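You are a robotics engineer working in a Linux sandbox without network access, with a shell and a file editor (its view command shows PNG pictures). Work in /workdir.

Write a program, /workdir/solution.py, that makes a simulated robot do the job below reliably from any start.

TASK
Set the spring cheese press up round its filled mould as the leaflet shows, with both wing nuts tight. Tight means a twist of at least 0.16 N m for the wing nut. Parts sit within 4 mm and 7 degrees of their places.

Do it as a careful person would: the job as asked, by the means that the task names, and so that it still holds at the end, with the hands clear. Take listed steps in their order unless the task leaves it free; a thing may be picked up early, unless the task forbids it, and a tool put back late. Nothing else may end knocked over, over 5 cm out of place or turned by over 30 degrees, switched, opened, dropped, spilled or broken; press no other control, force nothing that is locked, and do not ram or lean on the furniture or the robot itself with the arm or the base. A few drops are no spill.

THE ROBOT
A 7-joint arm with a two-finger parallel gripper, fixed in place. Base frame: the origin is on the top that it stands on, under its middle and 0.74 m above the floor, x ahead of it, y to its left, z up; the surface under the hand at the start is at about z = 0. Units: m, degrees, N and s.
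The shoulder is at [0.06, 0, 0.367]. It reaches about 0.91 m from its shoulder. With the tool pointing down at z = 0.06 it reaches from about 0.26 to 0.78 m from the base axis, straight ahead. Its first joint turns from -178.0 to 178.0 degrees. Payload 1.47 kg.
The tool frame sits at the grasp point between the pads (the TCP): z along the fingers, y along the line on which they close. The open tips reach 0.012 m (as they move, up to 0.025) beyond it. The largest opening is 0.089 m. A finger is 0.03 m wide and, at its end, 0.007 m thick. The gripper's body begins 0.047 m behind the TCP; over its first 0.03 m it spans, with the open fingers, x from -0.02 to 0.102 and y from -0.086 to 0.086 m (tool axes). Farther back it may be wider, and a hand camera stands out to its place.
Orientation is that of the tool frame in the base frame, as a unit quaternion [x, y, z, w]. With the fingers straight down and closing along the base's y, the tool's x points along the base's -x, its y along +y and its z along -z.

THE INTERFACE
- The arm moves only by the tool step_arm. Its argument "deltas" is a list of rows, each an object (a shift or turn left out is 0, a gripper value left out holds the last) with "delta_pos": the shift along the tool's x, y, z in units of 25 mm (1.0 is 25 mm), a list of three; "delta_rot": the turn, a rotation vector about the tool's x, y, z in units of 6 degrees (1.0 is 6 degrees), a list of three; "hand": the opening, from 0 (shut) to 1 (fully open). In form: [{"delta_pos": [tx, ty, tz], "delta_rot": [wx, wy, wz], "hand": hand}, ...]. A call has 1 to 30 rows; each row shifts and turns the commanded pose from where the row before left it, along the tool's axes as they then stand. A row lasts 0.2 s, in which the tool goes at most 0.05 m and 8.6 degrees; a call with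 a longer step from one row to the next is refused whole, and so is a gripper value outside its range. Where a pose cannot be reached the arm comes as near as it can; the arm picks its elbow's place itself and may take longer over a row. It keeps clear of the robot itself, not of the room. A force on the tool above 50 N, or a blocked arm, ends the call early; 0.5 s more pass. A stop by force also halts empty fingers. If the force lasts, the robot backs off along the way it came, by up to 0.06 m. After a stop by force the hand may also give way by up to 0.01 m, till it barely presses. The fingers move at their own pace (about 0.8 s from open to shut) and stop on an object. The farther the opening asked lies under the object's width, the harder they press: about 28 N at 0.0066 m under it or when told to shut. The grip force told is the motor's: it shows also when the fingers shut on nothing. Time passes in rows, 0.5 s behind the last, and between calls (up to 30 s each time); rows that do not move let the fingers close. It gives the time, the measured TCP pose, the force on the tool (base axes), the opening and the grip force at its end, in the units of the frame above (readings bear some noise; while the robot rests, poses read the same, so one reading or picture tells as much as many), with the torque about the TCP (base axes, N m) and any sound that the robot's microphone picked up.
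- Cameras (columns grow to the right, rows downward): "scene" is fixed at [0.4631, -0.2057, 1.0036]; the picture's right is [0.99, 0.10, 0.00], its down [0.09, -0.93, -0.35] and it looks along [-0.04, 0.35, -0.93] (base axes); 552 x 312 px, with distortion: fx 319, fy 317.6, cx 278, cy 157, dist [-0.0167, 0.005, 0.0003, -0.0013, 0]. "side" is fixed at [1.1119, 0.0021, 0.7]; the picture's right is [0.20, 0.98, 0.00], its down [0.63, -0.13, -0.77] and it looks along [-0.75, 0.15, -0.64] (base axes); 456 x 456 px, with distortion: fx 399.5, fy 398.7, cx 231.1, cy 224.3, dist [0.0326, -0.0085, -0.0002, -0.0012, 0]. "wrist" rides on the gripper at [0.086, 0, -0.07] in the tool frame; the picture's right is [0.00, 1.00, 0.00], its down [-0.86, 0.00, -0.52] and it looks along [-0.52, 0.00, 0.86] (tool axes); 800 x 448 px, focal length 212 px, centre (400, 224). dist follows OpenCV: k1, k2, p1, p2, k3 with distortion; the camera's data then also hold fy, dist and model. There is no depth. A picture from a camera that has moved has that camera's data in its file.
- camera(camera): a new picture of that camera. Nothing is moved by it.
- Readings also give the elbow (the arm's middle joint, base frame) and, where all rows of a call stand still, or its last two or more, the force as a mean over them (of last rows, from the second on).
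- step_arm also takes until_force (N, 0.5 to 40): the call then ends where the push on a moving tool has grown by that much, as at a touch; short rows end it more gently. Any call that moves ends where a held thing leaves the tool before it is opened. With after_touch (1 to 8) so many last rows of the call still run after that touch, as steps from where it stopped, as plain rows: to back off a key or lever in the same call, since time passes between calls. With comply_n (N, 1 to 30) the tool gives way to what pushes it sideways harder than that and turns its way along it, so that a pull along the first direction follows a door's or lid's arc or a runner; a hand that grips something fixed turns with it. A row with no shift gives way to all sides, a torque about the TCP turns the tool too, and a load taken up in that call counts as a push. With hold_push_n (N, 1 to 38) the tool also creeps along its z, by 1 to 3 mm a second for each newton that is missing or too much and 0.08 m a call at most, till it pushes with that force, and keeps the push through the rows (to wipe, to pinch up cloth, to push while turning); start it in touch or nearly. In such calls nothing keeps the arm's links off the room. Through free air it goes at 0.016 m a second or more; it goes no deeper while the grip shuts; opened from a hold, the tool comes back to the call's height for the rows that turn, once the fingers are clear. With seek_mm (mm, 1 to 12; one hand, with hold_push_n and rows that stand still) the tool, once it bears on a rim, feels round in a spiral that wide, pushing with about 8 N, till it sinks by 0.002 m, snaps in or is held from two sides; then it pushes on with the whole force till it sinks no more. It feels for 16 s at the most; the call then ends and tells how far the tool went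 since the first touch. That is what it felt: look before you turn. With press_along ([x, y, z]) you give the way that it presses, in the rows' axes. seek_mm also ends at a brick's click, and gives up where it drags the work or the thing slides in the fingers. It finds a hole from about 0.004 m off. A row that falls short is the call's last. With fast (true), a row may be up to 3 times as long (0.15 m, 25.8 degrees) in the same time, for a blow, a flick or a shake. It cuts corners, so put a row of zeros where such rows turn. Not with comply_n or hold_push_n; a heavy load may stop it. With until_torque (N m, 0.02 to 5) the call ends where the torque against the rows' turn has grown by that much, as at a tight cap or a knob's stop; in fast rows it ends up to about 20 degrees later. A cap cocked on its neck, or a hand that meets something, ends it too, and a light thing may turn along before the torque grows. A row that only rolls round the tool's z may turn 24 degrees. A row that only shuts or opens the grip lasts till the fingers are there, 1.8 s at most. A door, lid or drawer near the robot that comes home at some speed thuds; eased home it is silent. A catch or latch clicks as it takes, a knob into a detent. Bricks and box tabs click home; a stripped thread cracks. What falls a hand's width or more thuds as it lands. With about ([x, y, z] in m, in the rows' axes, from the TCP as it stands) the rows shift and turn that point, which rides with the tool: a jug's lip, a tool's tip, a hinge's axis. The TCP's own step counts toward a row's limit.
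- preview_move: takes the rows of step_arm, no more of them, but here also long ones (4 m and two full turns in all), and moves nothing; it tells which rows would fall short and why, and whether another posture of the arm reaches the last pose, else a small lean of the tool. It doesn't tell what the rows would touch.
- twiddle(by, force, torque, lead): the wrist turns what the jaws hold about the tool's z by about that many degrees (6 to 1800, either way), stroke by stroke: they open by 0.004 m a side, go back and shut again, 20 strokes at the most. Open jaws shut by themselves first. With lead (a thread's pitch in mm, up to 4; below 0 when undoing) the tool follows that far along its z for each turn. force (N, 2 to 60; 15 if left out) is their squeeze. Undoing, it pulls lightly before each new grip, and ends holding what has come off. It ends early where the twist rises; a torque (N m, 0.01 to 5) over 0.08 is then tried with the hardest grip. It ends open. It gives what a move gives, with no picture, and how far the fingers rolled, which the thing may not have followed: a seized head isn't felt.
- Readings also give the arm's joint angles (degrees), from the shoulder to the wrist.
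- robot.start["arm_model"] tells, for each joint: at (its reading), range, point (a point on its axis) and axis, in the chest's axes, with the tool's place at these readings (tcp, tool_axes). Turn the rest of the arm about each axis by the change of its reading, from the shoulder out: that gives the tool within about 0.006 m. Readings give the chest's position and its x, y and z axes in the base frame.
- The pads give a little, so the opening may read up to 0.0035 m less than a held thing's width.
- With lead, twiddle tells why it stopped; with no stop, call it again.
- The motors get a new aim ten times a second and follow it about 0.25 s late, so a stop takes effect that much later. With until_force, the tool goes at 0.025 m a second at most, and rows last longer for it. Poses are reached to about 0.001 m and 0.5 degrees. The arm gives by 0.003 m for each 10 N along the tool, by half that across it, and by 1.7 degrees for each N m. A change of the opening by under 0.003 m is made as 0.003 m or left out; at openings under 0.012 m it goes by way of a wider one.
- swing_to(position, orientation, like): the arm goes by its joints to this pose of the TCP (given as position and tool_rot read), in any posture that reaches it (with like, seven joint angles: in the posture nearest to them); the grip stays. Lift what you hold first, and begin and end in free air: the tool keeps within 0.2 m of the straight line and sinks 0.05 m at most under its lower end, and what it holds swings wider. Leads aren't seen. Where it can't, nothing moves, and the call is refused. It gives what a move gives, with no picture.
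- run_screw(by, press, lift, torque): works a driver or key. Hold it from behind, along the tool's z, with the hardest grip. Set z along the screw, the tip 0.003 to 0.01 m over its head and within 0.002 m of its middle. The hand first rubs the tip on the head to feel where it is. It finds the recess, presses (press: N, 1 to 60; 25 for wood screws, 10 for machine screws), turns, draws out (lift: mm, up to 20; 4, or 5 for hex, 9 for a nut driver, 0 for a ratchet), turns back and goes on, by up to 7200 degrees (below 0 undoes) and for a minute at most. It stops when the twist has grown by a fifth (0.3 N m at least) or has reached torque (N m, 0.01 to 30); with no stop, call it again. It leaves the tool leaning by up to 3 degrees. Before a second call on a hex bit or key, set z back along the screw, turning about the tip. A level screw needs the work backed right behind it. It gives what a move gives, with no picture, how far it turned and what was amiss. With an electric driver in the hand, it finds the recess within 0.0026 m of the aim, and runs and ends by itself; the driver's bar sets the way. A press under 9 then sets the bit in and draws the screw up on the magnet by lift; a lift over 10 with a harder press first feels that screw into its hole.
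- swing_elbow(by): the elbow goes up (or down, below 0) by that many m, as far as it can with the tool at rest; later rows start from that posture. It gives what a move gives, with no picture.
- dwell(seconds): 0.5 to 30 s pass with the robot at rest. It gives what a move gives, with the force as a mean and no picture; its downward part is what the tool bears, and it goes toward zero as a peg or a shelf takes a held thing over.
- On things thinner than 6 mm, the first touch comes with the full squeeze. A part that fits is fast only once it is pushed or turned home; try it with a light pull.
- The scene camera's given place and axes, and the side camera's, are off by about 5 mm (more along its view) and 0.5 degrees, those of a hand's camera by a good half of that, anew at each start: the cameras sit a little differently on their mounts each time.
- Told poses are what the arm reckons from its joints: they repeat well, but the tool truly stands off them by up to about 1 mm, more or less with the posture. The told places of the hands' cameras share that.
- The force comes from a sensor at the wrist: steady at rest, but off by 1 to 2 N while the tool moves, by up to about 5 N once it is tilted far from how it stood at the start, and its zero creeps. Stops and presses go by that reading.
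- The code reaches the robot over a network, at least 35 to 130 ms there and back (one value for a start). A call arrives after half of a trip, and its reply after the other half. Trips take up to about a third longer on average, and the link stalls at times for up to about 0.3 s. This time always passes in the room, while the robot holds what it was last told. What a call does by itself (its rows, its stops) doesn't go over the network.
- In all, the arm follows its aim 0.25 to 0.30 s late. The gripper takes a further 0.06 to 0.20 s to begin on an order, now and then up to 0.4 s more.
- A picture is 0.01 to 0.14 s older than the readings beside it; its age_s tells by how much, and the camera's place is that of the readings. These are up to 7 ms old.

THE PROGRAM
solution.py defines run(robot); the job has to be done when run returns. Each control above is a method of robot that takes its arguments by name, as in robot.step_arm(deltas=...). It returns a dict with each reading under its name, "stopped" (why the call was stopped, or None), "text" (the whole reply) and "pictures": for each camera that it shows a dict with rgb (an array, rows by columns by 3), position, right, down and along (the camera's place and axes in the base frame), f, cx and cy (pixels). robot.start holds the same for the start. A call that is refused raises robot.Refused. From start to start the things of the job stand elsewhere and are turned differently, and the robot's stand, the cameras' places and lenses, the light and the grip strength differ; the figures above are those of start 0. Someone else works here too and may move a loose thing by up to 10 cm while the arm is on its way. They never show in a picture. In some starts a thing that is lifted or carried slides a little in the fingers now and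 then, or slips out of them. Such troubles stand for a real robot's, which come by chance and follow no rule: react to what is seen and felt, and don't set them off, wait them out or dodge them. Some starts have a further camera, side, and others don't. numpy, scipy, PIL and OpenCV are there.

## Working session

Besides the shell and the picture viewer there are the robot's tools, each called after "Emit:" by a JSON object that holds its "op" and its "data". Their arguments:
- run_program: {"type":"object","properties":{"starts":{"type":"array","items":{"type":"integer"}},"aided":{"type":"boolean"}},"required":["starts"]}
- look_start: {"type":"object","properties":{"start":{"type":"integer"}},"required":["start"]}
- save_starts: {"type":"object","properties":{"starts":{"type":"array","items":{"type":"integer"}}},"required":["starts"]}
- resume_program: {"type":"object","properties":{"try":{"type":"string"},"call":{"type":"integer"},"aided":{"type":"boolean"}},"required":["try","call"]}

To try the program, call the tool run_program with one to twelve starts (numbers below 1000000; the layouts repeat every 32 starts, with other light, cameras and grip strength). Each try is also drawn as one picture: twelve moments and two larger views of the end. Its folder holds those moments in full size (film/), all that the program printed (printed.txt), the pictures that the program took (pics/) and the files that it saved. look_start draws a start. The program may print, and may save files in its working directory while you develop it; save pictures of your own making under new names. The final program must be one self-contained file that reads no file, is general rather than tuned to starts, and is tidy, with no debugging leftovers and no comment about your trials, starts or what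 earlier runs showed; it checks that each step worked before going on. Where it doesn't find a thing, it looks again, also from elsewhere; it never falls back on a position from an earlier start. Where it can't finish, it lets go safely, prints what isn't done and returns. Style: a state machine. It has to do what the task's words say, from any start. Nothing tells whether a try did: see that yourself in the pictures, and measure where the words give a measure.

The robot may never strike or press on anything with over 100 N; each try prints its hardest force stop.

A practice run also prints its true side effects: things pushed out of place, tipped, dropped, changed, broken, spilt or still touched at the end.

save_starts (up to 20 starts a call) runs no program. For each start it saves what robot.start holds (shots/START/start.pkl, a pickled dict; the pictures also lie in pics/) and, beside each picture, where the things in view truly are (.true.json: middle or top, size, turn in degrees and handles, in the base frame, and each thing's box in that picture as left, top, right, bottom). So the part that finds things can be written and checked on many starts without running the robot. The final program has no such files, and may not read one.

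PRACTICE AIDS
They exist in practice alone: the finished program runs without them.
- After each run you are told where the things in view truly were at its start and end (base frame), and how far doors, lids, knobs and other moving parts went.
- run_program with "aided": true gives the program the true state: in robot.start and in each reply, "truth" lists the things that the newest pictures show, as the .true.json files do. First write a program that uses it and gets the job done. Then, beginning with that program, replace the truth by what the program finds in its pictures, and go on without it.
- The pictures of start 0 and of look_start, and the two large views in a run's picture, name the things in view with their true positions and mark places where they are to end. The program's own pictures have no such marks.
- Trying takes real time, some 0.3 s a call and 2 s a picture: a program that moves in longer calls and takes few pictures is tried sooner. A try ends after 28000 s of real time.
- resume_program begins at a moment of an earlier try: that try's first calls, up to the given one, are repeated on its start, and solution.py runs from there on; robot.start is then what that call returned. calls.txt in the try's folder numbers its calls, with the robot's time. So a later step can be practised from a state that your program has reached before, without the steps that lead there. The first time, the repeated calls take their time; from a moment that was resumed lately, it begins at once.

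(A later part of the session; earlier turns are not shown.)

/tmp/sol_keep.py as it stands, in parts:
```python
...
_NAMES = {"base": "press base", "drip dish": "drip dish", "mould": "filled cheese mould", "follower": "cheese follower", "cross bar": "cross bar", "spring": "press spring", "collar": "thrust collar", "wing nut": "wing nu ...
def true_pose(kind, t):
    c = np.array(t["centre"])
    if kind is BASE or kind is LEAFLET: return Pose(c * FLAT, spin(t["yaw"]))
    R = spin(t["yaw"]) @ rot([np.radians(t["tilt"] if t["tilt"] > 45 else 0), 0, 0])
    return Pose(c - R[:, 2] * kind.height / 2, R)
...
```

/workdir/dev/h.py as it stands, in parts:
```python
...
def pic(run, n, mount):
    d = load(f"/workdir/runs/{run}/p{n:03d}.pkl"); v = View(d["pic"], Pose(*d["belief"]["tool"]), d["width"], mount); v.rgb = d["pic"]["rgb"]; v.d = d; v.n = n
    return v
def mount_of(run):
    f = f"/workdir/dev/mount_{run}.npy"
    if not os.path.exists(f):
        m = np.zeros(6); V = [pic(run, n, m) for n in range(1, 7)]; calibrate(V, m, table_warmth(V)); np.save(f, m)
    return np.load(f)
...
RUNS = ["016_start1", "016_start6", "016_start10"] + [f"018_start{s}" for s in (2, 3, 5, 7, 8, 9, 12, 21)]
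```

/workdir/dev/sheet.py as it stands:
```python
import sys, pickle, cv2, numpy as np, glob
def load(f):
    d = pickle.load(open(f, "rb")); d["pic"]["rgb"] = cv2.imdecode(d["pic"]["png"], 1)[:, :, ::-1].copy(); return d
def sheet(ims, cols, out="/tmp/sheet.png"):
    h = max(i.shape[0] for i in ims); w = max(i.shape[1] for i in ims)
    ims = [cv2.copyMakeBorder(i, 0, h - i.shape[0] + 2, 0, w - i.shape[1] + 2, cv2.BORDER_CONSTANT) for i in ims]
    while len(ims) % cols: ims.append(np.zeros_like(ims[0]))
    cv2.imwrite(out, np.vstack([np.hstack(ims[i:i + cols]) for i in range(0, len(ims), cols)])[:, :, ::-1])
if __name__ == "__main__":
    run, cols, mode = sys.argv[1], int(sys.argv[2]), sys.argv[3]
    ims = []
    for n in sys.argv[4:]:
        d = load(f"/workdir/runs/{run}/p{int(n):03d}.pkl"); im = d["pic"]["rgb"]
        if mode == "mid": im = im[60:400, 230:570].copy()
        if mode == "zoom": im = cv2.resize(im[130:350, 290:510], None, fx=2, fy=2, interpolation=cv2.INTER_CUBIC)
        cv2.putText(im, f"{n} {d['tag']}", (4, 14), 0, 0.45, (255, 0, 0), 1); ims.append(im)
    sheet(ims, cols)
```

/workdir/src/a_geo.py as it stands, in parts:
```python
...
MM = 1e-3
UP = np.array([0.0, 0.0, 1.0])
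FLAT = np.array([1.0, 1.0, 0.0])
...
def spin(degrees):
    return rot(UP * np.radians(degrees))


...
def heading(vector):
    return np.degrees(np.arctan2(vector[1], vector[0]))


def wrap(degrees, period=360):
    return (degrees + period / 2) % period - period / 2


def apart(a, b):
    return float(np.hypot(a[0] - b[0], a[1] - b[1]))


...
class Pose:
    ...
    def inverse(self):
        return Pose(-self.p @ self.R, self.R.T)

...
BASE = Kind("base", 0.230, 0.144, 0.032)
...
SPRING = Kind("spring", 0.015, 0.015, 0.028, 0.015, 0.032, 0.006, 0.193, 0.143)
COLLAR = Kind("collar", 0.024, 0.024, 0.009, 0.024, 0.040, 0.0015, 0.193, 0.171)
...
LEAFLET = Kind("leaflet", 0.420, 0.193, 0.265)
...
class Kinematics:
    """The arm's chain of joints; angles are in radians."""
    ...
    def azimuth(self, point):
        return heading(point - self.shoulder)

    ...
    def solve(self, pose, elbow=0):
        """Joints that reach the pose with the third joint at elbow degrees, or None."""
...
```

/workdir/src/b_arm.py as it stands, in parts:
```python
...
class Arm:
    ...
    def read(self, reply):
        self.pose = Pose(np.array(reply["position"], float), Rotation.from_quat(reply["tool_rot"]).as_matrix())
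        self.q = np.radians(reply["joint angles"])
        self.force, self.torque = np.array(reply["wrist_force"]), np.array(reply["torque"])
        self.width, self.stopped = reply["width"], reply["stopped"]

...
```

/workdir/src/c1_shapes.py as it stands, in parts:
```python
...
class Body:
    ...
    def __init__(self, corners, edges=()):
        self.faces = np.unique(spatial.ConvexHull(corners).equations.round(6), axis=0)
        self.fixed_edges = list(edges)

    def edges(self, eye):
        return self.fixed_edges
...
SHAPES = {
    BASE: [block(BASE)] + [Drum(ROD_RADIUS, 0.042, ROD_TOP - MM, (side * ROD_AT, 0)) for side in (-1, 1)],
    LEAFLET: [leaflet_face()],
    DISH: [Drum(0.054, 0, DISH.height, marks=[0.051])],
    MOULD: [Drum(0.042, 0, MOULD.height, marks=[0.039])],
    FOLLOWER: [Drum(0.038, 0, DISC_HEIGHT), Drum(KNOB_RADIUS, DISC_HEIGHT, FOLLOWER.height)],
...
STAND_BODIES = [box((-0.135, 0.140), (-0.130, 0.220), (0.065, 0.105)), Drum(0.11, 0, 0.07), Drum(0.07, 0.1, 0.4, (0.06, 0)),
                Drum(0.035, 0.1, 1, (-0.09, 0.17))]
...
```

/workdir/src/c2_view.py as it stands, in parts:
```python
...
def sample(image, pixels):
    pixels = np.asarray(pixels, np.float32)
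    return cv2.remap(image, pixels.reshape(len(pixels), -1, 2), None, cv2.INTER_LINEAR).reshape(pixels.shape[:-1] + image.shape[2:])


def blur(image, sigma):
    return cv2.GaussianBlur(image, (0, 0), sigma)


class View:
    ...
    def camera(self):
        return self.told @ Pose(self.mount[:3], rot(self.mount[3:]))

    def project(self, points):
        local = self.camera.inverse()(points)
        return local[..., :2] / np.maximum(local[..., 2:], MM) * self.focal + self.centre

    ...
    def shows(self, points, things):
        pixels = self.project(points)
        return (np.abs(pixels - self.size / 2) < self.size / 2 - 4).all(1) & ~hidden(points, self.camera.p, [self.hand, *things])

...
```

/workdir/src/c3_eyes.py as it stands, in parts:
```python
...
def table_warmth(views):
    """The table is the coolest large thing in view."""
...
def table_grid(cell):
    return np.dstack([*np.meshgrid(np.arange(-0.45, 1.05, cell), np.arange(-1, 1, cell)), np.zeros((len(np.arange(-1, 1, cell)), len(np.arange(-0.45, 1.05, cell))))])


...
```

View /tmp/sheet.png

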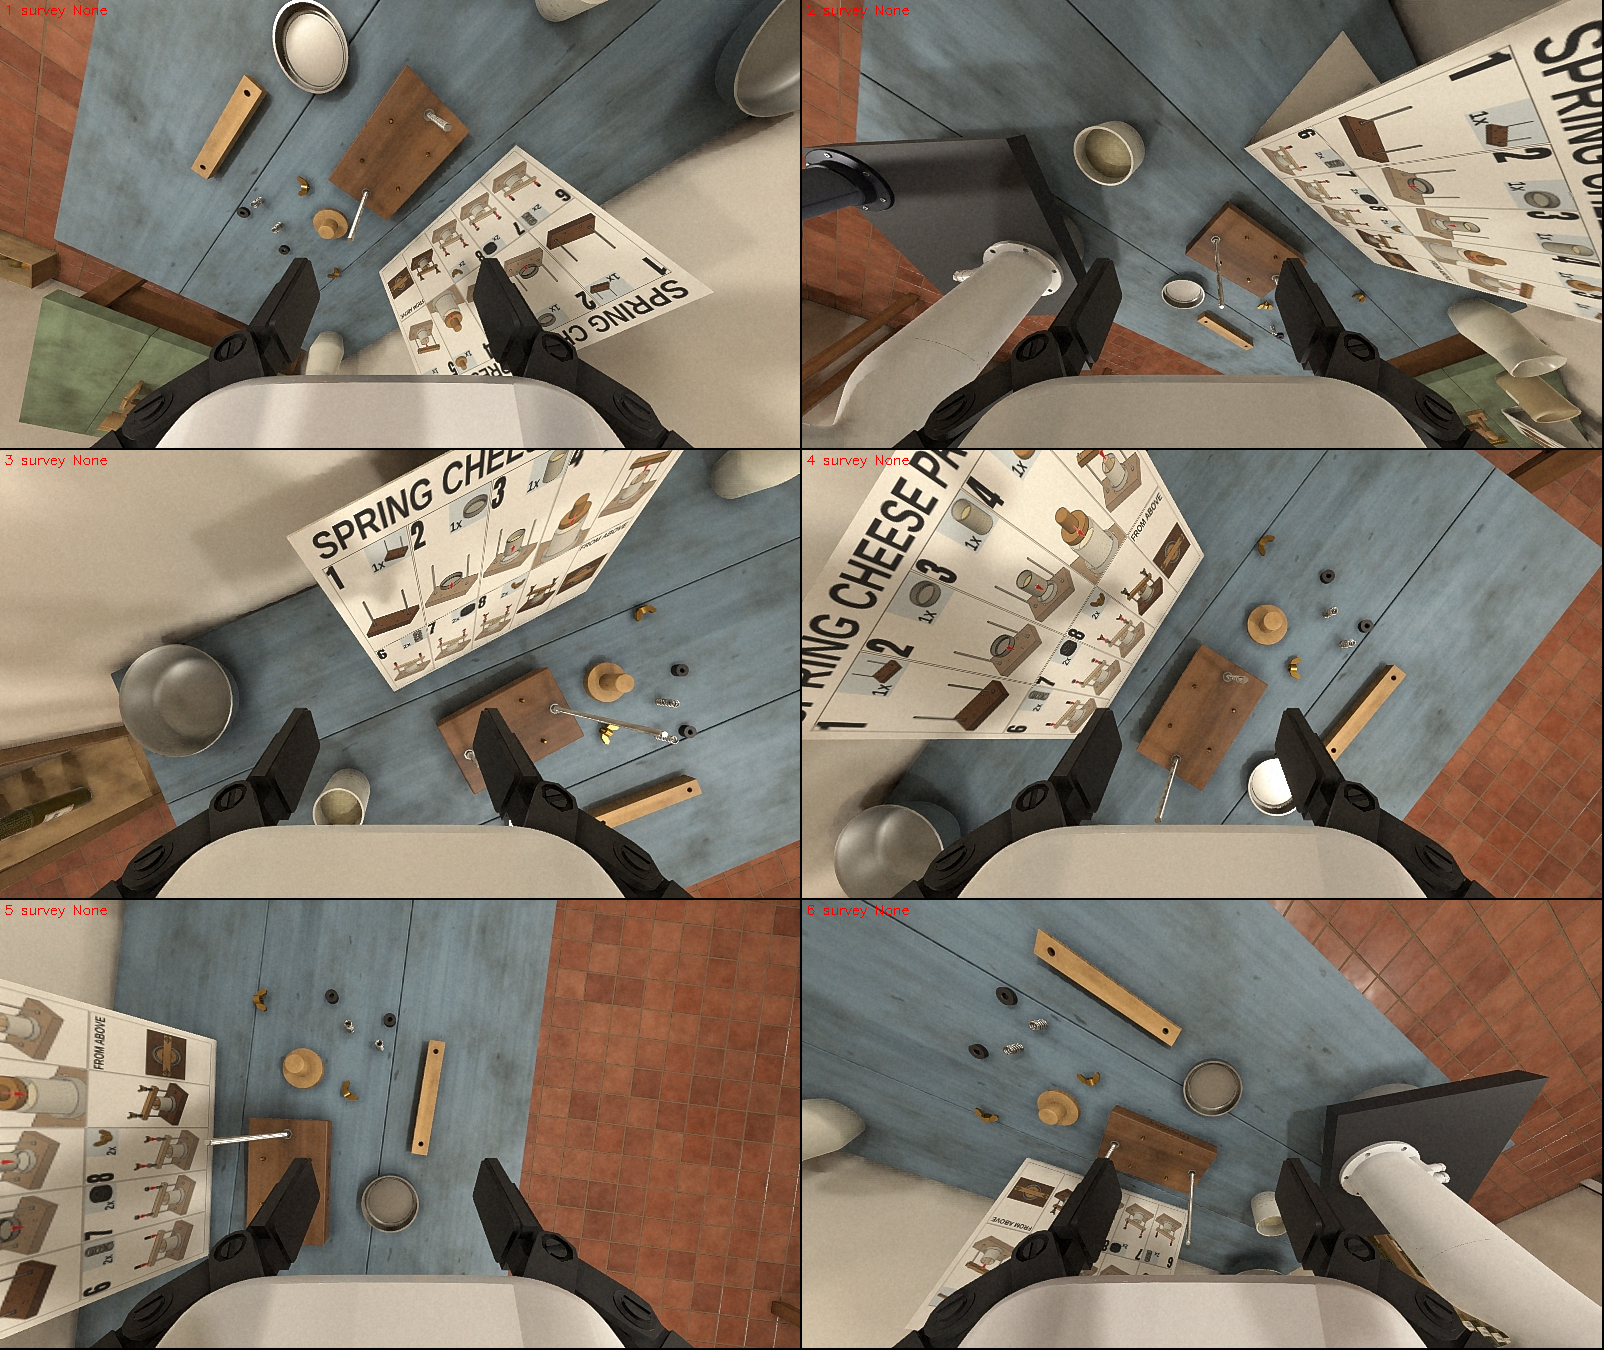

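```bash
cd /workdir; cat > dev/t1.py <<'EOF'
exec(open("/workdir/dev/h.py").read())
CELL = 2.5 * MM
def free_map(V, warmth):
    grid = table_grid(CELL); best = np.zeros(grid.shape[:2], np.float32); cnt = np.zeros_like(best)
    for v in V:
        w = v.warmth - warmth
        bare = np.clip((0.19 - blur(w, 0.7)) / 0.08, 0, 1)
        rough = np.sqrt(np.maximum(blur(v.light ** 2, 1.5) - blur(v.light, 1.5) ** 2, 0))
        bare *= np.clip((0.30 - rough) / 0.1, 0, 1)
        bare *= np.clip((v.light - 3.2) / 0.3, 0, 1)
        px = v.project(grid)
        ok = v.shows(grid.reshape(-1, 3)[::1], []).reshape(grid.shape[:2]) & (np.linalg.norm(grid - v.camera.p, axis=2) < 2.6 * v.camera.p[2])
        best = np.maximum(best, sample(bare.astype(np.float32), px) * ok); cnt += ok
    return grid, best, cnt
ims = []
for run in RUNS[:6]:
    m = mount_of(run); V = [pic(run, n, m) for n in range(1, 7)]
    t = time.time(); grid, best, cnt = free_map(V, table_warmth(V)); print(run, time.time() - t)
    im = np.dstack([best * 255, best * 255, np.where(cnt > 0, best * 255, 120)]).astype(np.uint8)
    ims.append(im[140:, 40:560][::-1])
sheet(ims, 3)
EOF
python3 dev/t1.py
```

```text
016_start1 4.232684135437012
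016_start6 5.8569276332855225
016_start10 5.161341905593872
018_start2 5.267837762832642
018_start3 4.255730867385864
018_start5 3.2129411697387695
```

View /tmp/sheet.png

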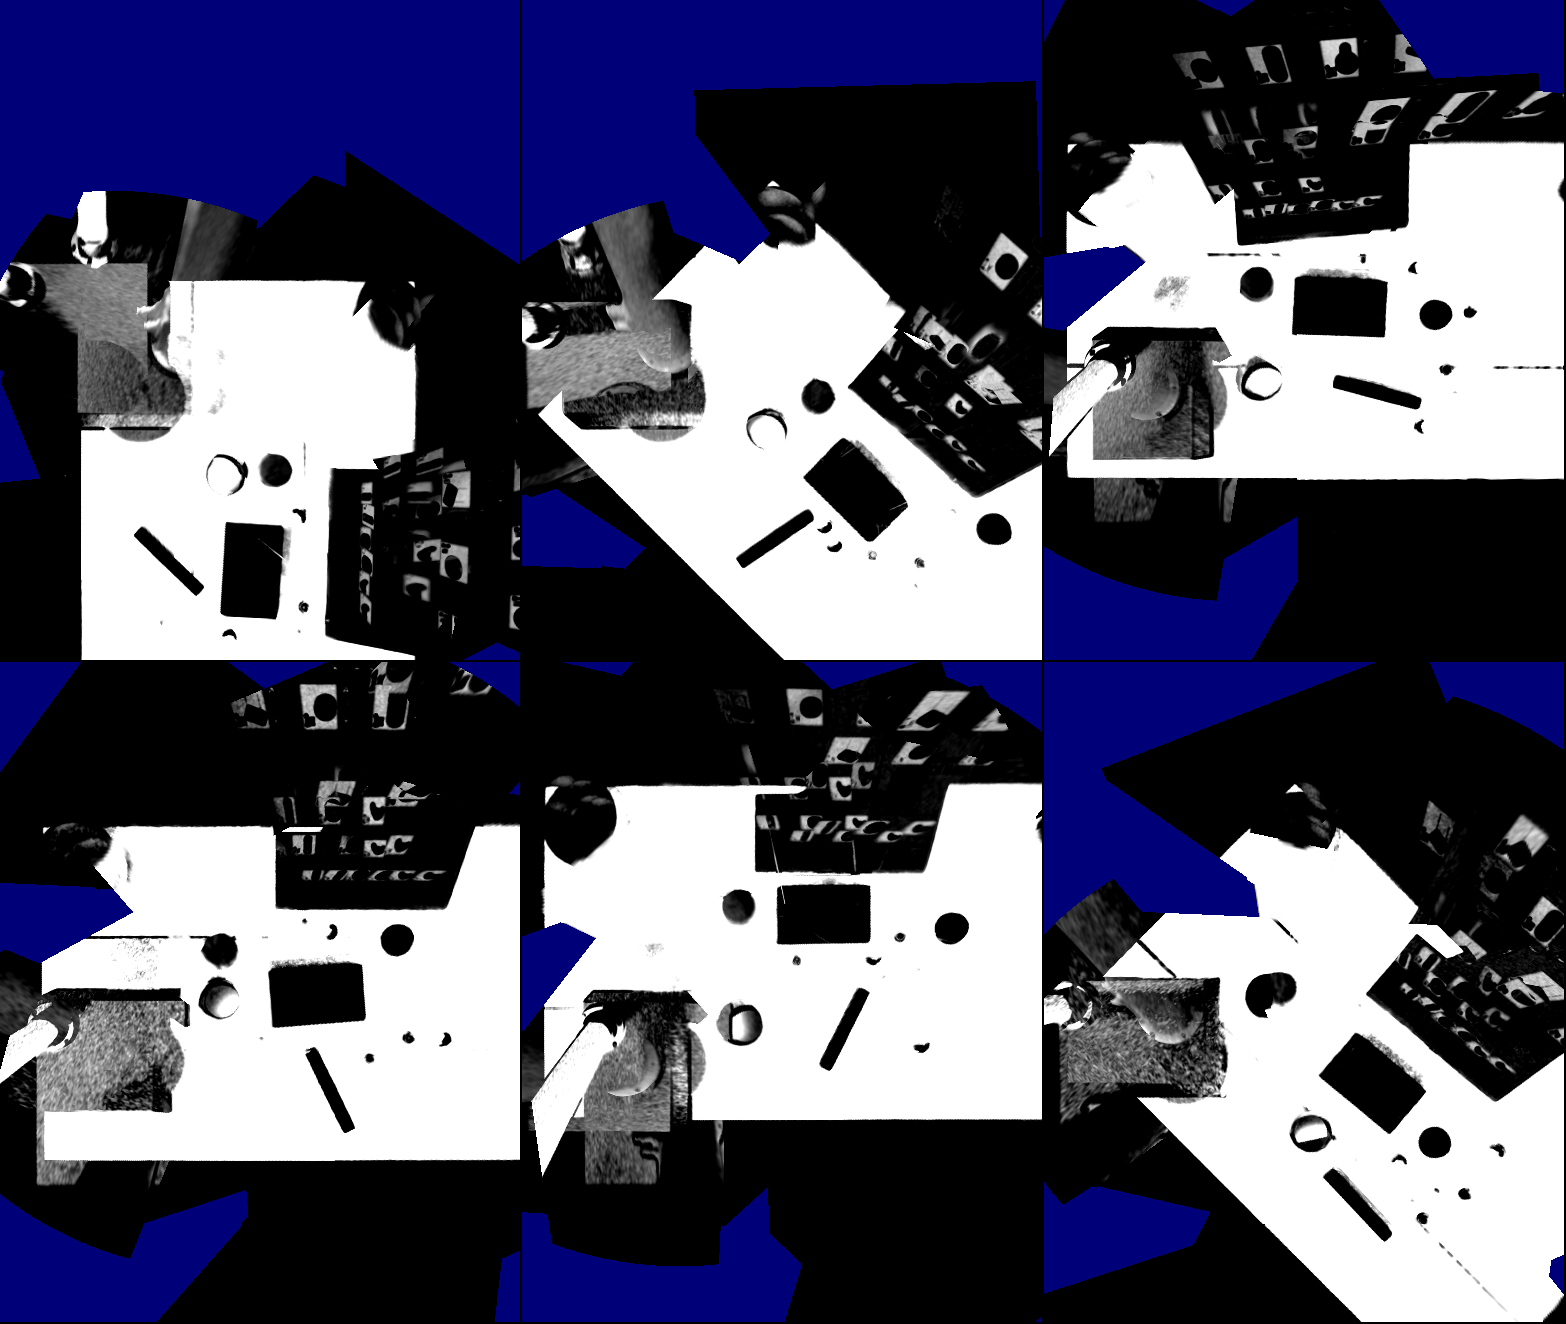

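```bash
cd /workdir; cat >> dev/h.py <<'EOF'
def truths(V):
    seen = []
    for v in V:
        for t in v.d["truth"]: seen[:] = [o for o in seen if not (o["name"] == t["name"] and apart(o["centre"], t["centre"]) < 0.01)] + [t]
    return [(k, true_pose(k, t)) for k in SHAPES for t in seen if t["name"] == _NAMES[k.name]]
def err(kind, a, b):
    mid = UP * kind.height / 2
    return np.r_[(a(mid) - b(mid)) * 1e3, 0 if kind.is_round else wrap(a.yaw - b.yaw, 180), np.degrees(np.arccos(np.clip(a.R[:, 2] @ b.R[:, 2], -1, 1)))]
EOF
cat > dev/t2.py <<'EOF'
exec(open("/workdir/dev/h.py").read())
rng = np.random.default_rng(1)
res = {}
for run in RUNS[:int(sys.argv[1])]:
    m = mount_of(run); V = [pic(run, n, m) for n in range(1, 7)]; T = truths(V)
    for k, pose in T:
        things = [(p, SHAPES[kk]) for kk, p in T if p is not pose] + [(Pose(np.zeros(3)), STAND_BODIES)]
        prior = Pose(pose.p + rng.normal(size=3) * FLAT * 0.003, spin(rng.normal() * 3) @ pose.R)
        t = time.time(); f = Fit(k, prior, np.eye(3), [0.004, 0.004, 0.0005, 0.01, 0.01, 0.01 if k.is_round else 4], V, things).solve(400)
        res.setdefault(k.name, []).append(np.r_[err(k, f.pose, pose), f.quality, time.time() - t])
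for k, r in res.items():
    print(k); print(np.array(r).T)
EOF
python3 dev/t2.py 11
```

```text
base
[[-0.03 -1.69  0.92  0.28  1.28 -0.4   0.74 -1.27 -0.78  0.3   0.5 ]
 [ 0.33 -0.5   0.23  0.32  0.71 -0.5  -0.07 -1.45 -1.23  0.73 -0.42]
 [-0.32 -0.4  -0.39 -0.38 -0.55 -0.27 -0.41 -0.3  -0.09 -0.32 -0.34]
 [-0.53 -0.04 -0.47  0.23 -0.36  0.1  -0.35 -0.21 -0.35  0.22 -0.17]
 [ 0.    0.    0.    0.    0.    0.    0.    0.    0.    0.    0.  ]
 [ 0.5   0.49  0.57  0.56  0.55  0.55  0.51  0.54  0.47  0.56  0.52]
 [ 0.2   0.18  0.2   0.25  0.29  0.26  0.26  0.37  0.24  0.41  0.17]]
leaflet
[[ 0.23 -1.85  2.31 -1.4   3.7   5.88  0.74  0.16 -2.88  2.13  2.69]
 [-0.64 -0.31  1.46  0.94  1.97 -3.33 -0.08 -0.69 -1.28  5.25 -4.15]
 [ 1.16  1.19  0.88  1.07  0.64  0.55  0.74  0.74  0.61  0.78  0.75]
 [ 0.34  0.26 -0.19 -0.05 -0.74 -0.46 -0.34  0.16  0.4  -0.33 -0.61]
 [ 0.    0.    0.    0.    0.    0.    0.    0.    0.    0.    0.  ]
 [ 0.46  0.41  0.48  0.47  0.44  0.49  0.41  0.42  0.38  0.48  0.42]
 [ 0.07  0.09  0.08  0.1   0.11  0.13  0.11  0.12  0.13  0.11  0.08]]
drip dish
[[-0.22 -0.05  0.27 -0.52  1.01 -0.31  0.47 -1.07 -1.02  1.2   1.43]
 [ 0.05  0.38  1.08  0.24  1.23  0.37  1.21 -0.73  0.84  0.54 -1.14]
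 [ 0.04 -0.16 -0.2  -0.06 -0.22  0.01 -0.15  0.08  0.16 -0.11 -0.56]
 [ 0.    0.    0.    0.    0.    0.    0.    0.    0.    0.    0.  ]
 [ 0.    0.    0.    0.    0.    0.    0.    0.    0.    0.    0.  ]
 [ 0.65  0.46  0.61  0.63  0.51  0.71  0.62  0.63  0.6   0.65  0.52]
 [ 0.1   0.1   0.07  0.1   0.09  0.19  0.12  0.12  0.09  0.1   0.07]]
mould
[[-0.54 -0.73  0.6  -0.68  0.2   0.4   1.36 -1.04 -0.04  1.43  1.44]
 [ 0.22  0.08  1.85  0.46  1.55  0.37  1.47 -1.63 -0.45  0.35 -0.21]
 [ 0.28  0.48  0.03  0.09  0.29  0.4   0.2   0.27  0.68 -0.17  0.03]
 [ 0.    0.    0.    0.    0.    0.    0.    0.    0.    0.    0.  ]
 [ 0.    0.    0.    0.    0.    0.    0.    0.    0.    0.    0.  ]
 [ 0.78  0.6   0.8   0.79  0.65  0.73  0.71  0.8   0.72  0.78  0.61]
 [ 0.12  0.13  0.1   0.13  0.14  0.14  0.16  0.22  0.09  0.14  0.08]]
follower
[[-1.06 -2.19  1.    0.06  0.85 -0.92  0.05 -1.91 -2.32  0.75  1.87]
 [ 0.49  0.46  0.6  -0.62  0.84 -0.21 -0.01 -1.45 -0.89  0.72 -1.7 ]
 [-0.28 -0.33  0.08 -0.33 -0.09 -0.35 -0.27 -0.29 -0.18 -0.12 -0.4 ]
 [ 0.    0.    0.    0.    0.    0.    0.    0.    0.    0.    0.  ]
 [ 0.    0.    0.    0.    0.    0.    0.    0.    0.    0.    0.  ]
 [ 0.68  0.59  0.67  0.67  0.63  0.68  0.59  0.67  0.63  0.72  0.61]
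 [ 0.14  0.13  0.14  0.13  0.11  0.12  0.15  0.25  0.15  0.18  0.1 ]]
cross bar
[[-0.22 -0.42  0.2   0.07  0.73 -0.57  0.61 -0.92 -1.33  0.72  1.13]
 [ 0.75  0.9   1.24 -0.02  1.09 -0.27  0.73 -1.09  0.83  0.89 -1.31]
 [-0.04 -0.03 -0.07 -0.07 -0.21 -0.24 -0.22  0.11  0.49  0.01 -0.35]
 [-0.05  0.29  0.11 -0.15  0.34 -0.03 -0.29 -0.29 -0.23  0.16  0.2 ]
 [ 0.    0.    0.    0.    0.    0.    0.    0.    0.    0.    0.  ]
 [ 0.74  0.73  0.83  0.74  0.75  0.76  0.71  0.81  0.74  0.78  0.66]
 [ 0.13  0.11  0.12  0.12  0.12  0.11  0.11  0.24  0.1   0.08  0.08]]
spring
[[ 0.37  0.07 -3.05 -1.73  0.29  0.72 -0.57 -0.25  0.07  0.57 -0.51 -0.94  0.51 -1.02 -1.71 -1.64 -1.88 -1.7   0.95  0.33  0.94  1.33]
 [ 0.24  1.9   1.3   1.51  0.27  1.2   0.37 -0.05  1.27  1.96  0.36 -0.44 -0.09  0.62 -0.93 -0.67  0.25 -0.61  2.14  1.18 -1.87 -0.75]
 [ 0.    0.18  0.06 -0.    0.19  0.07  0.05 -0.03  0.14  0.13 -0.1  -0.01  0.15 -0.03  0.09 -0.07 -0.04  0.15 -0.36  0.07 -0.06 -0.01]
 [ 0.    0.    0.    0.    0.    0.    0.    0.    0.    0.    0.    0.    0.    0.    0.    0.    0.    0.    0.    0.    0.    0.  ]
 [ 0.    0.    0.    0.    0.    0.    0.    0.    0.    0.    0.    0.    0.    0.    0.    0.    0.    0.    0.    0.    0.    0.  ]
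 [ 0.52  0.45  0.39  0.4   0.5   0.56  0.55  0.5   0.45  0.46  0.55  0.54  0.37  0.46  0.56  0.57  0.47  0.43  0.54  0.56  0.45  0.46]
 [ 0.05  0.06  0.06  0.06  0.09  0.07  0.06  0.07  0.09  0.09  0.07  0.06  0.06  0.08  0.16  0.11  0.08  0.09  0.03  0.04  0.05  0.05]]
collar
[[-0.74 -0.93 -1.49 -1.55  0.6   0.2  -0.36 -0.38  0.89  0.38 -1.48 -0.96  0.7   0.45 -0.93 -1.4  -1.15 -1.52  1.17  0.48  1.74  0.71]
 [ 0.79  0.97  1.34  1.12  1.    0.23 -0.04  0.63  0.89  0.81 -0.11  0.14  0.24  0.22 -0.42 -1.2   0.94  0.49 -0.45 -0.17 -1.55 -0.95]
 [-0.3  -0.19 -0.23 -0.27  0.12  0.03 -0.11 -0.2  -0.16 -0.25 -0.34 -0.52 -0.3  -0.12  0.04 -0.13  0.1  -0.01 -0.26 -0.22 -0.35 -0.23]
 [ 0.    0.    0.    0.    0.    0.    0.    0.    0.    0.    0.    0.    0.    0.    0.    0.    0.    0.    0.    0.    0.    0.  ]
 [ 0.    0.    0.    0.    0.    0.    0.    0.    0.    0.    0.    0.    0.    0.    0.    0.    0.    0.    0.    0.    0.    0.  ]
 [ 0.76  0.74  0.57  0.56  0.8   0.77  0.8   0.79  0.69  0.66  0.73  0.81  0.64  0.62  0.77  0.8   0.73  0.72  0.8   0.79  0.64  0.66]
 [ 0.05  0.05  0.05  0.07  0.06  0.07  0.08  0.07  0.07  0.07  0.07  0.06  0.09  0.06  0.08  0.06  0.07  0.09  0.05  0.06  0.06  0.06]]
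wing nut
[[-0.27 -0.57 -0.43 -0.15  0.82 -0.39  0.43  0.28  0.82  0.78 -1.45 -0.75  1.52 -0.81 -1.46 -1.5  -2.66 -1.1   0.25  0.75  1.58  1.35]
 [ 0.41  1.68  0.77 -0.06  1.47  1.05 -0.07  0.21  0.61  0.55  0.28  0.14 -0.38 -0.83 -1.17 -0.9   0.56  0.11  0.4   0.23 -1.32 -0.55]
 [ 0.09 -0.02  0.05  0.08  0.12  0.03 -0.03 -0.12 -0.02  0.12 -0.15 -0.07 -0.07 -0.11  0.03  0.12  0.09  0.08  0.11 -0.15 -0.06 -0.04]
 [-1.4  -0.94  0.88 -1.56 -1.94  0.43 -0.71  1.97 -1.12 -1.26 -0.42 -0.73  2.31 -1.4   1.49  2.44 -1.35  0.1   0.75 -0.89 -0.28 -0.02]
 [ 1.4   0.94  0.88  1.56  1.94  0.43  0.71  1.97  1.12  1.26  0.42  0.73  2.31  1.4   1.49  2.44  1.35  0.1   0.75  0.89  0.28  0.02]
 [ 0.6   0.58  0.48  0.53  0.59  0.61  0.62  0.58  0.54  0.55  0.58  0.61  0.52  0.49  0.62  0.62  0.58  0.59  0.61  0.67  0.55  0.55]
 [ 0.07  0.08  0.09  0.07  0.1   0.09  0.07  0.07  0.1   0.11  0.21  0.27  0.09  0.07  0.08  0.08  0.27  0.17  0.06  0.06  0.08  0.07]]
```

```bash
cd /workdir; cat dev/layouts.py | head -40; ls shots | tr '\n' ' '; cat > dev/t3.py <<'EOF'
exec(open("/workdir/dev/h.py").read())
for s in sorted(map(int, os.listdir("shots")))[:32]:
    st = pickle.load(open(f"shots/{s}/start.pkl", "rb")); kin = Kinematics(st)
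    T = [t for f in glob.glob(f"shots/{s}/pics/*.true.json") for t in (lambda j: j if isinstance(j, list) else j.get("things", j))(json.load(open(f)))]
    b = [t for t in T if t["name"] == "press base"][0]; l = [t for t in T if t["name"] == "cheese press leaflet"]
    hand = np.array(st["position"]); R = Rotation.from_quat(st["tool_rot"]).as_matrix()
    az = [kin.azimuth(np.array(t["centre"])) for t in T if t["name"] in _NAMES.values() and "leaflet" not in t["name"]]
    wall = np.nan
    if l:
        lp = true_pose(LEAFLET, l[0]); wall = 0.12 - lp.inverse()(kin.shoulder)[1]
    print(s, "hand az %.0f r %.2f z %.2f yaw-az %.0f" % (kin.azimuth(hand), apart(hand, kin.shoulder), hand[2], wrap(heading(R[:, 0]) - kin.azimuth(hand))), "base daz %.0f r %.2f" % (kin.azimuth(np.array(b["centre"])) - kin.azimuth(hand), apart(b["centre"], kin.shoulder)), "parts daz %.0f %.0f" % (min(az) - kin.azimuth(hand), max(az) - kin.azimuth(hand)), "wall %.2f at daz %.0f" % (wall, wrap(lp.yaw + 90 - kin.azimuth(hand))))
EOF
python3 dev/t3.py
```

```text
import sys, pickle, json, glob; sys.path.insert(0, "/workdir")
from solution import *
import solution as S
def layout(s):
    st = pickle.load(open(f"/workdir/shots/{s}/start.pkl", "rb")); T = []
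    def add(ts):
        for t in ts:
            if not any(o["name"] == t["name"] and (apart(o["centre"], t["centre"]) < 0.01 or t["name"] == "cheese press leaflet") for o in T): T.append(t)
    for f in glob.glob(f"/workdir/shots/{s}/pics/*.true.json"):
        j = json.load(open(f)); add(j if isinstance(j, list) else j.get("things", j))
    for f in glob.glob(f"/workdir/runs/0*_start{s}/p00[1-6].pkl"):
        add([t for t in pickle.load(open(f, "rb")).get("truth", []) if t["name"] == "cheese press leaflet"])
    w = World()
    for kind in (BASE, LEAFLET, DISH, MOULD, FOLLOWER, BAR, SPRING, COLLAR, NUT):
        for p, t in zip([p for p in [w.base, w.leaflet] + w.steps if p.kind is kind], [t for t in T if t["name"] == S._NAMES[kind.name]]): p.pose = true_pose(kind, t)
    return st, w, T
0 1 10 11 12 13 14 15 16 17 18 19 2 20 21 22 23 24 25 26 27 28 29 3 30 31 4 5 6 7 8 9 0 hand az 71 r 0.40 z 0.31 yaw-az 109 base daz -25 r 0.44 parts daz -64 8 wall 0.68 at daz 19
1 hand az -52 r 0.33 z 0.29 yaw-az -128 base daz -11 r 0.48 parts daz -38 20 wall 0.64 at daz 50
2 hand az 27 r 0.48 z 0.29 yaw-az 153 base daz -4 r 0.41 parts daz -37 35 wall 0.59 at daz 63
3 hand az 13 r 0.40 z 0.31 yaw-az 167 base daz 34 r 0.50 parts daz -9 58 wall nan at daz 77
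4 hand az -11 r 0.48 z 0.25 yaw-az -169 base daz 40 r 0.41 parts daz 6 83 wall nan at daz 101
5 hand az -7 r 0.40 z 0.35 yaw-az -173 base daz -1 r 0.41 parts daz -37 52 wall 0.60 at daz 57
6 hand az -59 r 0.39 z 0.34 yaw-az -121 base daz 31 r 0.48 parts daz 2 60 wall nan at daz 109
7 hand az -32 r 0.41 z 0.34 yaw-az -148 base daz 57 r 0.42 parts daz 16 85 wall nan at daz 82
8 hand az 31 r 0.41 z 0.35 yaw-az 149 base daz 5 r 0.42 parts daz -26 36 wall 0.62 at daz 62
9 hand az -55 r 0.34 z 0.29 yaw-az -125 base daz 36 r 0.29 parts daz -25 78 wall nan at daz 148
10 hand az -31 r 0.46 z 0.28 yaw-az -149 base daz 66 r 0.40 parts daz 24 98 wall nan at daz 124
11 hand az 12 r 0.40 z 0.30 yaw-az 168 base daz -35 r 0.45 parts daz -65 1 wall 0.58 at daz 32
12 hand az 56 r 0.49 z 0.29 yaw-az 124 base daz 17 r 0.51 parts daz -16 65 wall 0.51 at daz -56
13 hand az 10 r 0.40 z 0.28 yaw-az 170 base daz 15 r 0.42 parts daz -30 45 wall 0.53 at daz 81
14 hand az 35 r 0.48 z 0.30 yaw-az 145 base daz 12 r 0.40 parts daz -23 56 wall 0.69 at daz 55
15 hand az 58 r 0.41 z 0.31 yaw-az 122 base daz -13 r 0.51 parts daz -51 9 wall 0.70 at daz 28
16 hand az -3 r 0.40 z 0.28 yaw-az -177 base daz 47 r 0.33 parts daz -0 93 wall nan at daz 89
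17 hand az 33 r 0.41 z 0.33 yaw-az 147 base daz 1 r 0.55 parts daz -26 37 wall 0.65 at daz 56
18 hand az 61 r 0.34 z 0.31 yaw-az 119 base daz -42 r 0.41 parts daz -77 12 wall 0.49 at daz 29
19 hand az 17 r 0.41 z 0.29 yaw-az 163 base daz 48 r 0.48 parts daz 10 70 wall nan at daz 73
20 hand az -2 r 0.40 z 0.28 yaw-az -178 base daz -4 r 0.37 parts daz -50 44 wall 0.64 at daz 46
21 hand az -28 r 0.41 z 0.29 yaw-az -152 base daz -29 r 0.36 parts daz -63 29 wall 0.61 at daz 30
22 hand az -54 r 0.47 z 0.26 yaw-az -126 base daz -4 r 0.49 parts daz -38 27 wall 0.63 at daz 54
23 hand az -21 r 0.41 z 0.30 yaw-az -159 base daz 48 r 0.54 parts daz 21 77 wall nan at daz 21
24 hand az -29 r 0.38 z 0.29 yaw-az -152 base daz 57 r 0.42 parts daz 25 106 wall nan at daz 29
25 hand az -9 r 0.40 z 0.33 yaw-az -171 base daz 47 r 0.45 parts daz 17 88 wall nan at daz 9
26 hand az 17 r 0.38 z 0.36 yaw-az 163 base daz -39 r 0.37 parts daz -73 2 wall 0.54 at daz 29
27 hand az -84 r 0.39 z 0.35 yaw-az -96 base daz 23 r 0.46 parts daz -7 78 wall nan at daz 130
28 hand az 69 r 0.37 z 0.33 yaw-az 111 base daz -37 r 0.48 parts daz -64 -2 wall 0.68 at daz 19
29 hand az -31 r 0.44 z 0.31 yaw-az -149 base daz 45 r 0.51 parts daz 12 77 wall nan at daz 119
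30 hand az 25 r 0.34 z 0.34 yaw-az 155 base daz -6 r 0.40 parts daz -46 52 wall 0.53 at daz 61
31 hand az 10 r 0.43 z 0.31 yaw-az 170 base daz 10 r 0.46 parts daz -25 37 wall 0.61 at daz -54
```

```bash
cd /workdir; python3 - <<'EOF'
import re
s = open("src/c1_shapes.py").read()
s = s.replace("""        self.fixed_edges = list(edges)
""", """        self.fixed_edges = list(edges)
        self.core = np.vstack([share * corners + (1 - share) * corners.mean(0) for share in (0.4, 0.7)])
""")
open("src/c1_shapes.py", "w").write(s)
EOF
cat > dev/t4.py <<'EOF'
exec(open("/workdir/dev/h.py").read())
res = {}; ims = []
rng = np.random.default_rng(0)
for run in RUNS:
    m = mount_of(run); V = [pic(run, n, m) for n in range(1, 7)]; T = truths(V); w0 = table_warmth(V)
    for v in V:
        v.tl = np.median(v.light[np.abs(blur(v.warmth, 1.5) - w0) < 0.05])
        v.med = cv2.medianBlur(v.rgb, 41)
        v.loc = np.log(v.med.astype(np.float32) + 4).mean(2)
    print(run, round(w0, 3), np.array([v.tl for v in V]))
    for k, pose in T:
        if k is LEAFLET: continue
        things = [(p, SHAPES[kk]) for kk, p in T if p is not pose] + [(Pose(np.zeros(3)), STAND_BODIES)]
        pts = pose(np.vstack([b.core for b in (SHAPES[k][:1] if k is BASE else SHAPES[k])])); F = []
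        for v in V:
            ok = v.shows(pts, things)
            if ok.mean() > 0.6:
                px = v.project(pts[ok]); L = sample(v.light, px)
                F.append([np.median(sample(v.warmth, px)) - w0, np.median(sample(v.yellow, px)), np.median(L) - v.tl, np.median(L - sample(v.loc, px)), L.std()])
                if run in RUNS[:11:2] and k in (SPRING, COLLAR) and len(ims) < 24 * 6:
                    c = v.project(pose(UP * k.height / 2)); ims.append(cv2.resize(cv2.getRectSubPix(v.rgb, (40, 40), tuple(c)), None, fx=2, fy=2, interpolation=cv2.INTER_CUBIC))
        res.setdefault(k.name, []).extend(F)
for k, r in res.items():
    print(k, len(r)); print(np.percentile(np.array(r), [0, 5, 50, 95, 100], axis=0).T)
sheet(ims, 18)
EOF
python3 dev/t4.py
```

```text
016_start1 -0.095 [4.77 4.74 4.81 4.83 4.81 4.92]
016_start6 -0.015 [4.74 4.79 4.69 4.7  4.63 4.52]
016_start10 -0.045 [4.65 4.66 4.66 4.68 4.68 4.41]
018_start2 -0.085 [4.62 4.42 4.48 4.6  4.58 4.57]
018_start3 -0.085 [4.85 4.74 4.83 4.85 4.73 4.57]
018_start5 -0.075 [4.77 4.65 4.79 4.85 4.78 4.74]
018_start7 -0.085 [4.88 4.91 4.81 4.94 4.98 4.67]
018_start8 -0.025 [4.69 4.72 4.64 4.65 4.77 4.53]
018_start9 -0.005 [4.74 4.68 4.73 4.67 4.81 4.48]
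018_start12 -0.025 [4.7  4.65 4.78 4.74 4.71 4.63]
018_start21 -0.065 [4.54 4.68 4.57 4.59 4.69 4.67]
base 60
[[ 0.46  0.48  0.63  0.67  0.68]
 [ 0.25  0.26  0.41  0.48  0.52]
 [-0.6  -0.51 -0.37  0.01  0.06]
 [-0.06 -0.03  0.02  0.05  0.06]
 [ 0.03  0.04  0.09  0.23  0.35]]
drip dish 40
[[ 0.03  0.03  0.26  0.29  0.3 ]
 [ 0.    0.    0.15  0.21  0.22]
 [-0.43 -0.34  0.07  1.    1.03]
 [-0.    0.01  0.06  0.38  0.58]
 [ 0.07  0.08  0.16  0.36  0.45]]
mould 39
[[0.19 0.19 0.31 0.34 0.35]
 [0.09 0.12 0.27 0.33 0.33]
 [0.03 0.06 0.23 0.4  0.44]
 [0.01 0.02 0.1  0.26 0.38]
 [0.12 0.13 0.27 0.32 0.35]]
follower 59
[[ 0.51  0.53  0.6   0.63  0.63]
 [ 0.38  0.4   0.48  0.54  0.56]
 [-0.21 -0.17 -0.03  0.07  0.17]
 [-0.18 -0.09  0.07  0.18  0.27]
 [ 0.1   0.12  0.19  0.31  0.38]]
cross bar 42
[[0.46 0.48 0.54 0.58 0.6 ]
 [0.3  0.34 0.43 0.48 0.5 ]
 [0.04 0.14 0.2  0.41 0.43]
 [0.05 0.07 0.22 0.27 0.29]
 [0.04 0.05 0.07 0.47 0.51]]
spring 116
[[ 0.13  0.14  0.18  0.23  0.25]
 [ 0.02  0.06  0.12  0.17  0.19]
 [-0.62 -0.42 -0.04  0.23  0.29]
 [-0.7  -0.31 -0.04  0.19  0.38]
 [ 0.09  0.13  0.22  0.44  0.72]]
collar 113
[[ 0.11  0.16  0.21  0.23  0.25]
 [ 0.03  0.06  0.11  0.16  0.17]
 [-1.14 -0.97 -0.79 -0.26 -0.17]
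 [-1.05 -0.88 -0.75 -0.44 -0.24]
 [ 0.1   0.15  0.32  0.7   0.82]]
wing nut 120
[[ 0.34  0.41  0.7   0.81  0.85]
 [ 0.42  0.47  0.68  0.82  0.87]
 [-0.67 -0.58 -0.37  0.3   0.45]
 [-0.62 -0.52 -0.22  0.17  0.34]
 [ 0.09  0.12  0.29  0.52  0.74]]
```

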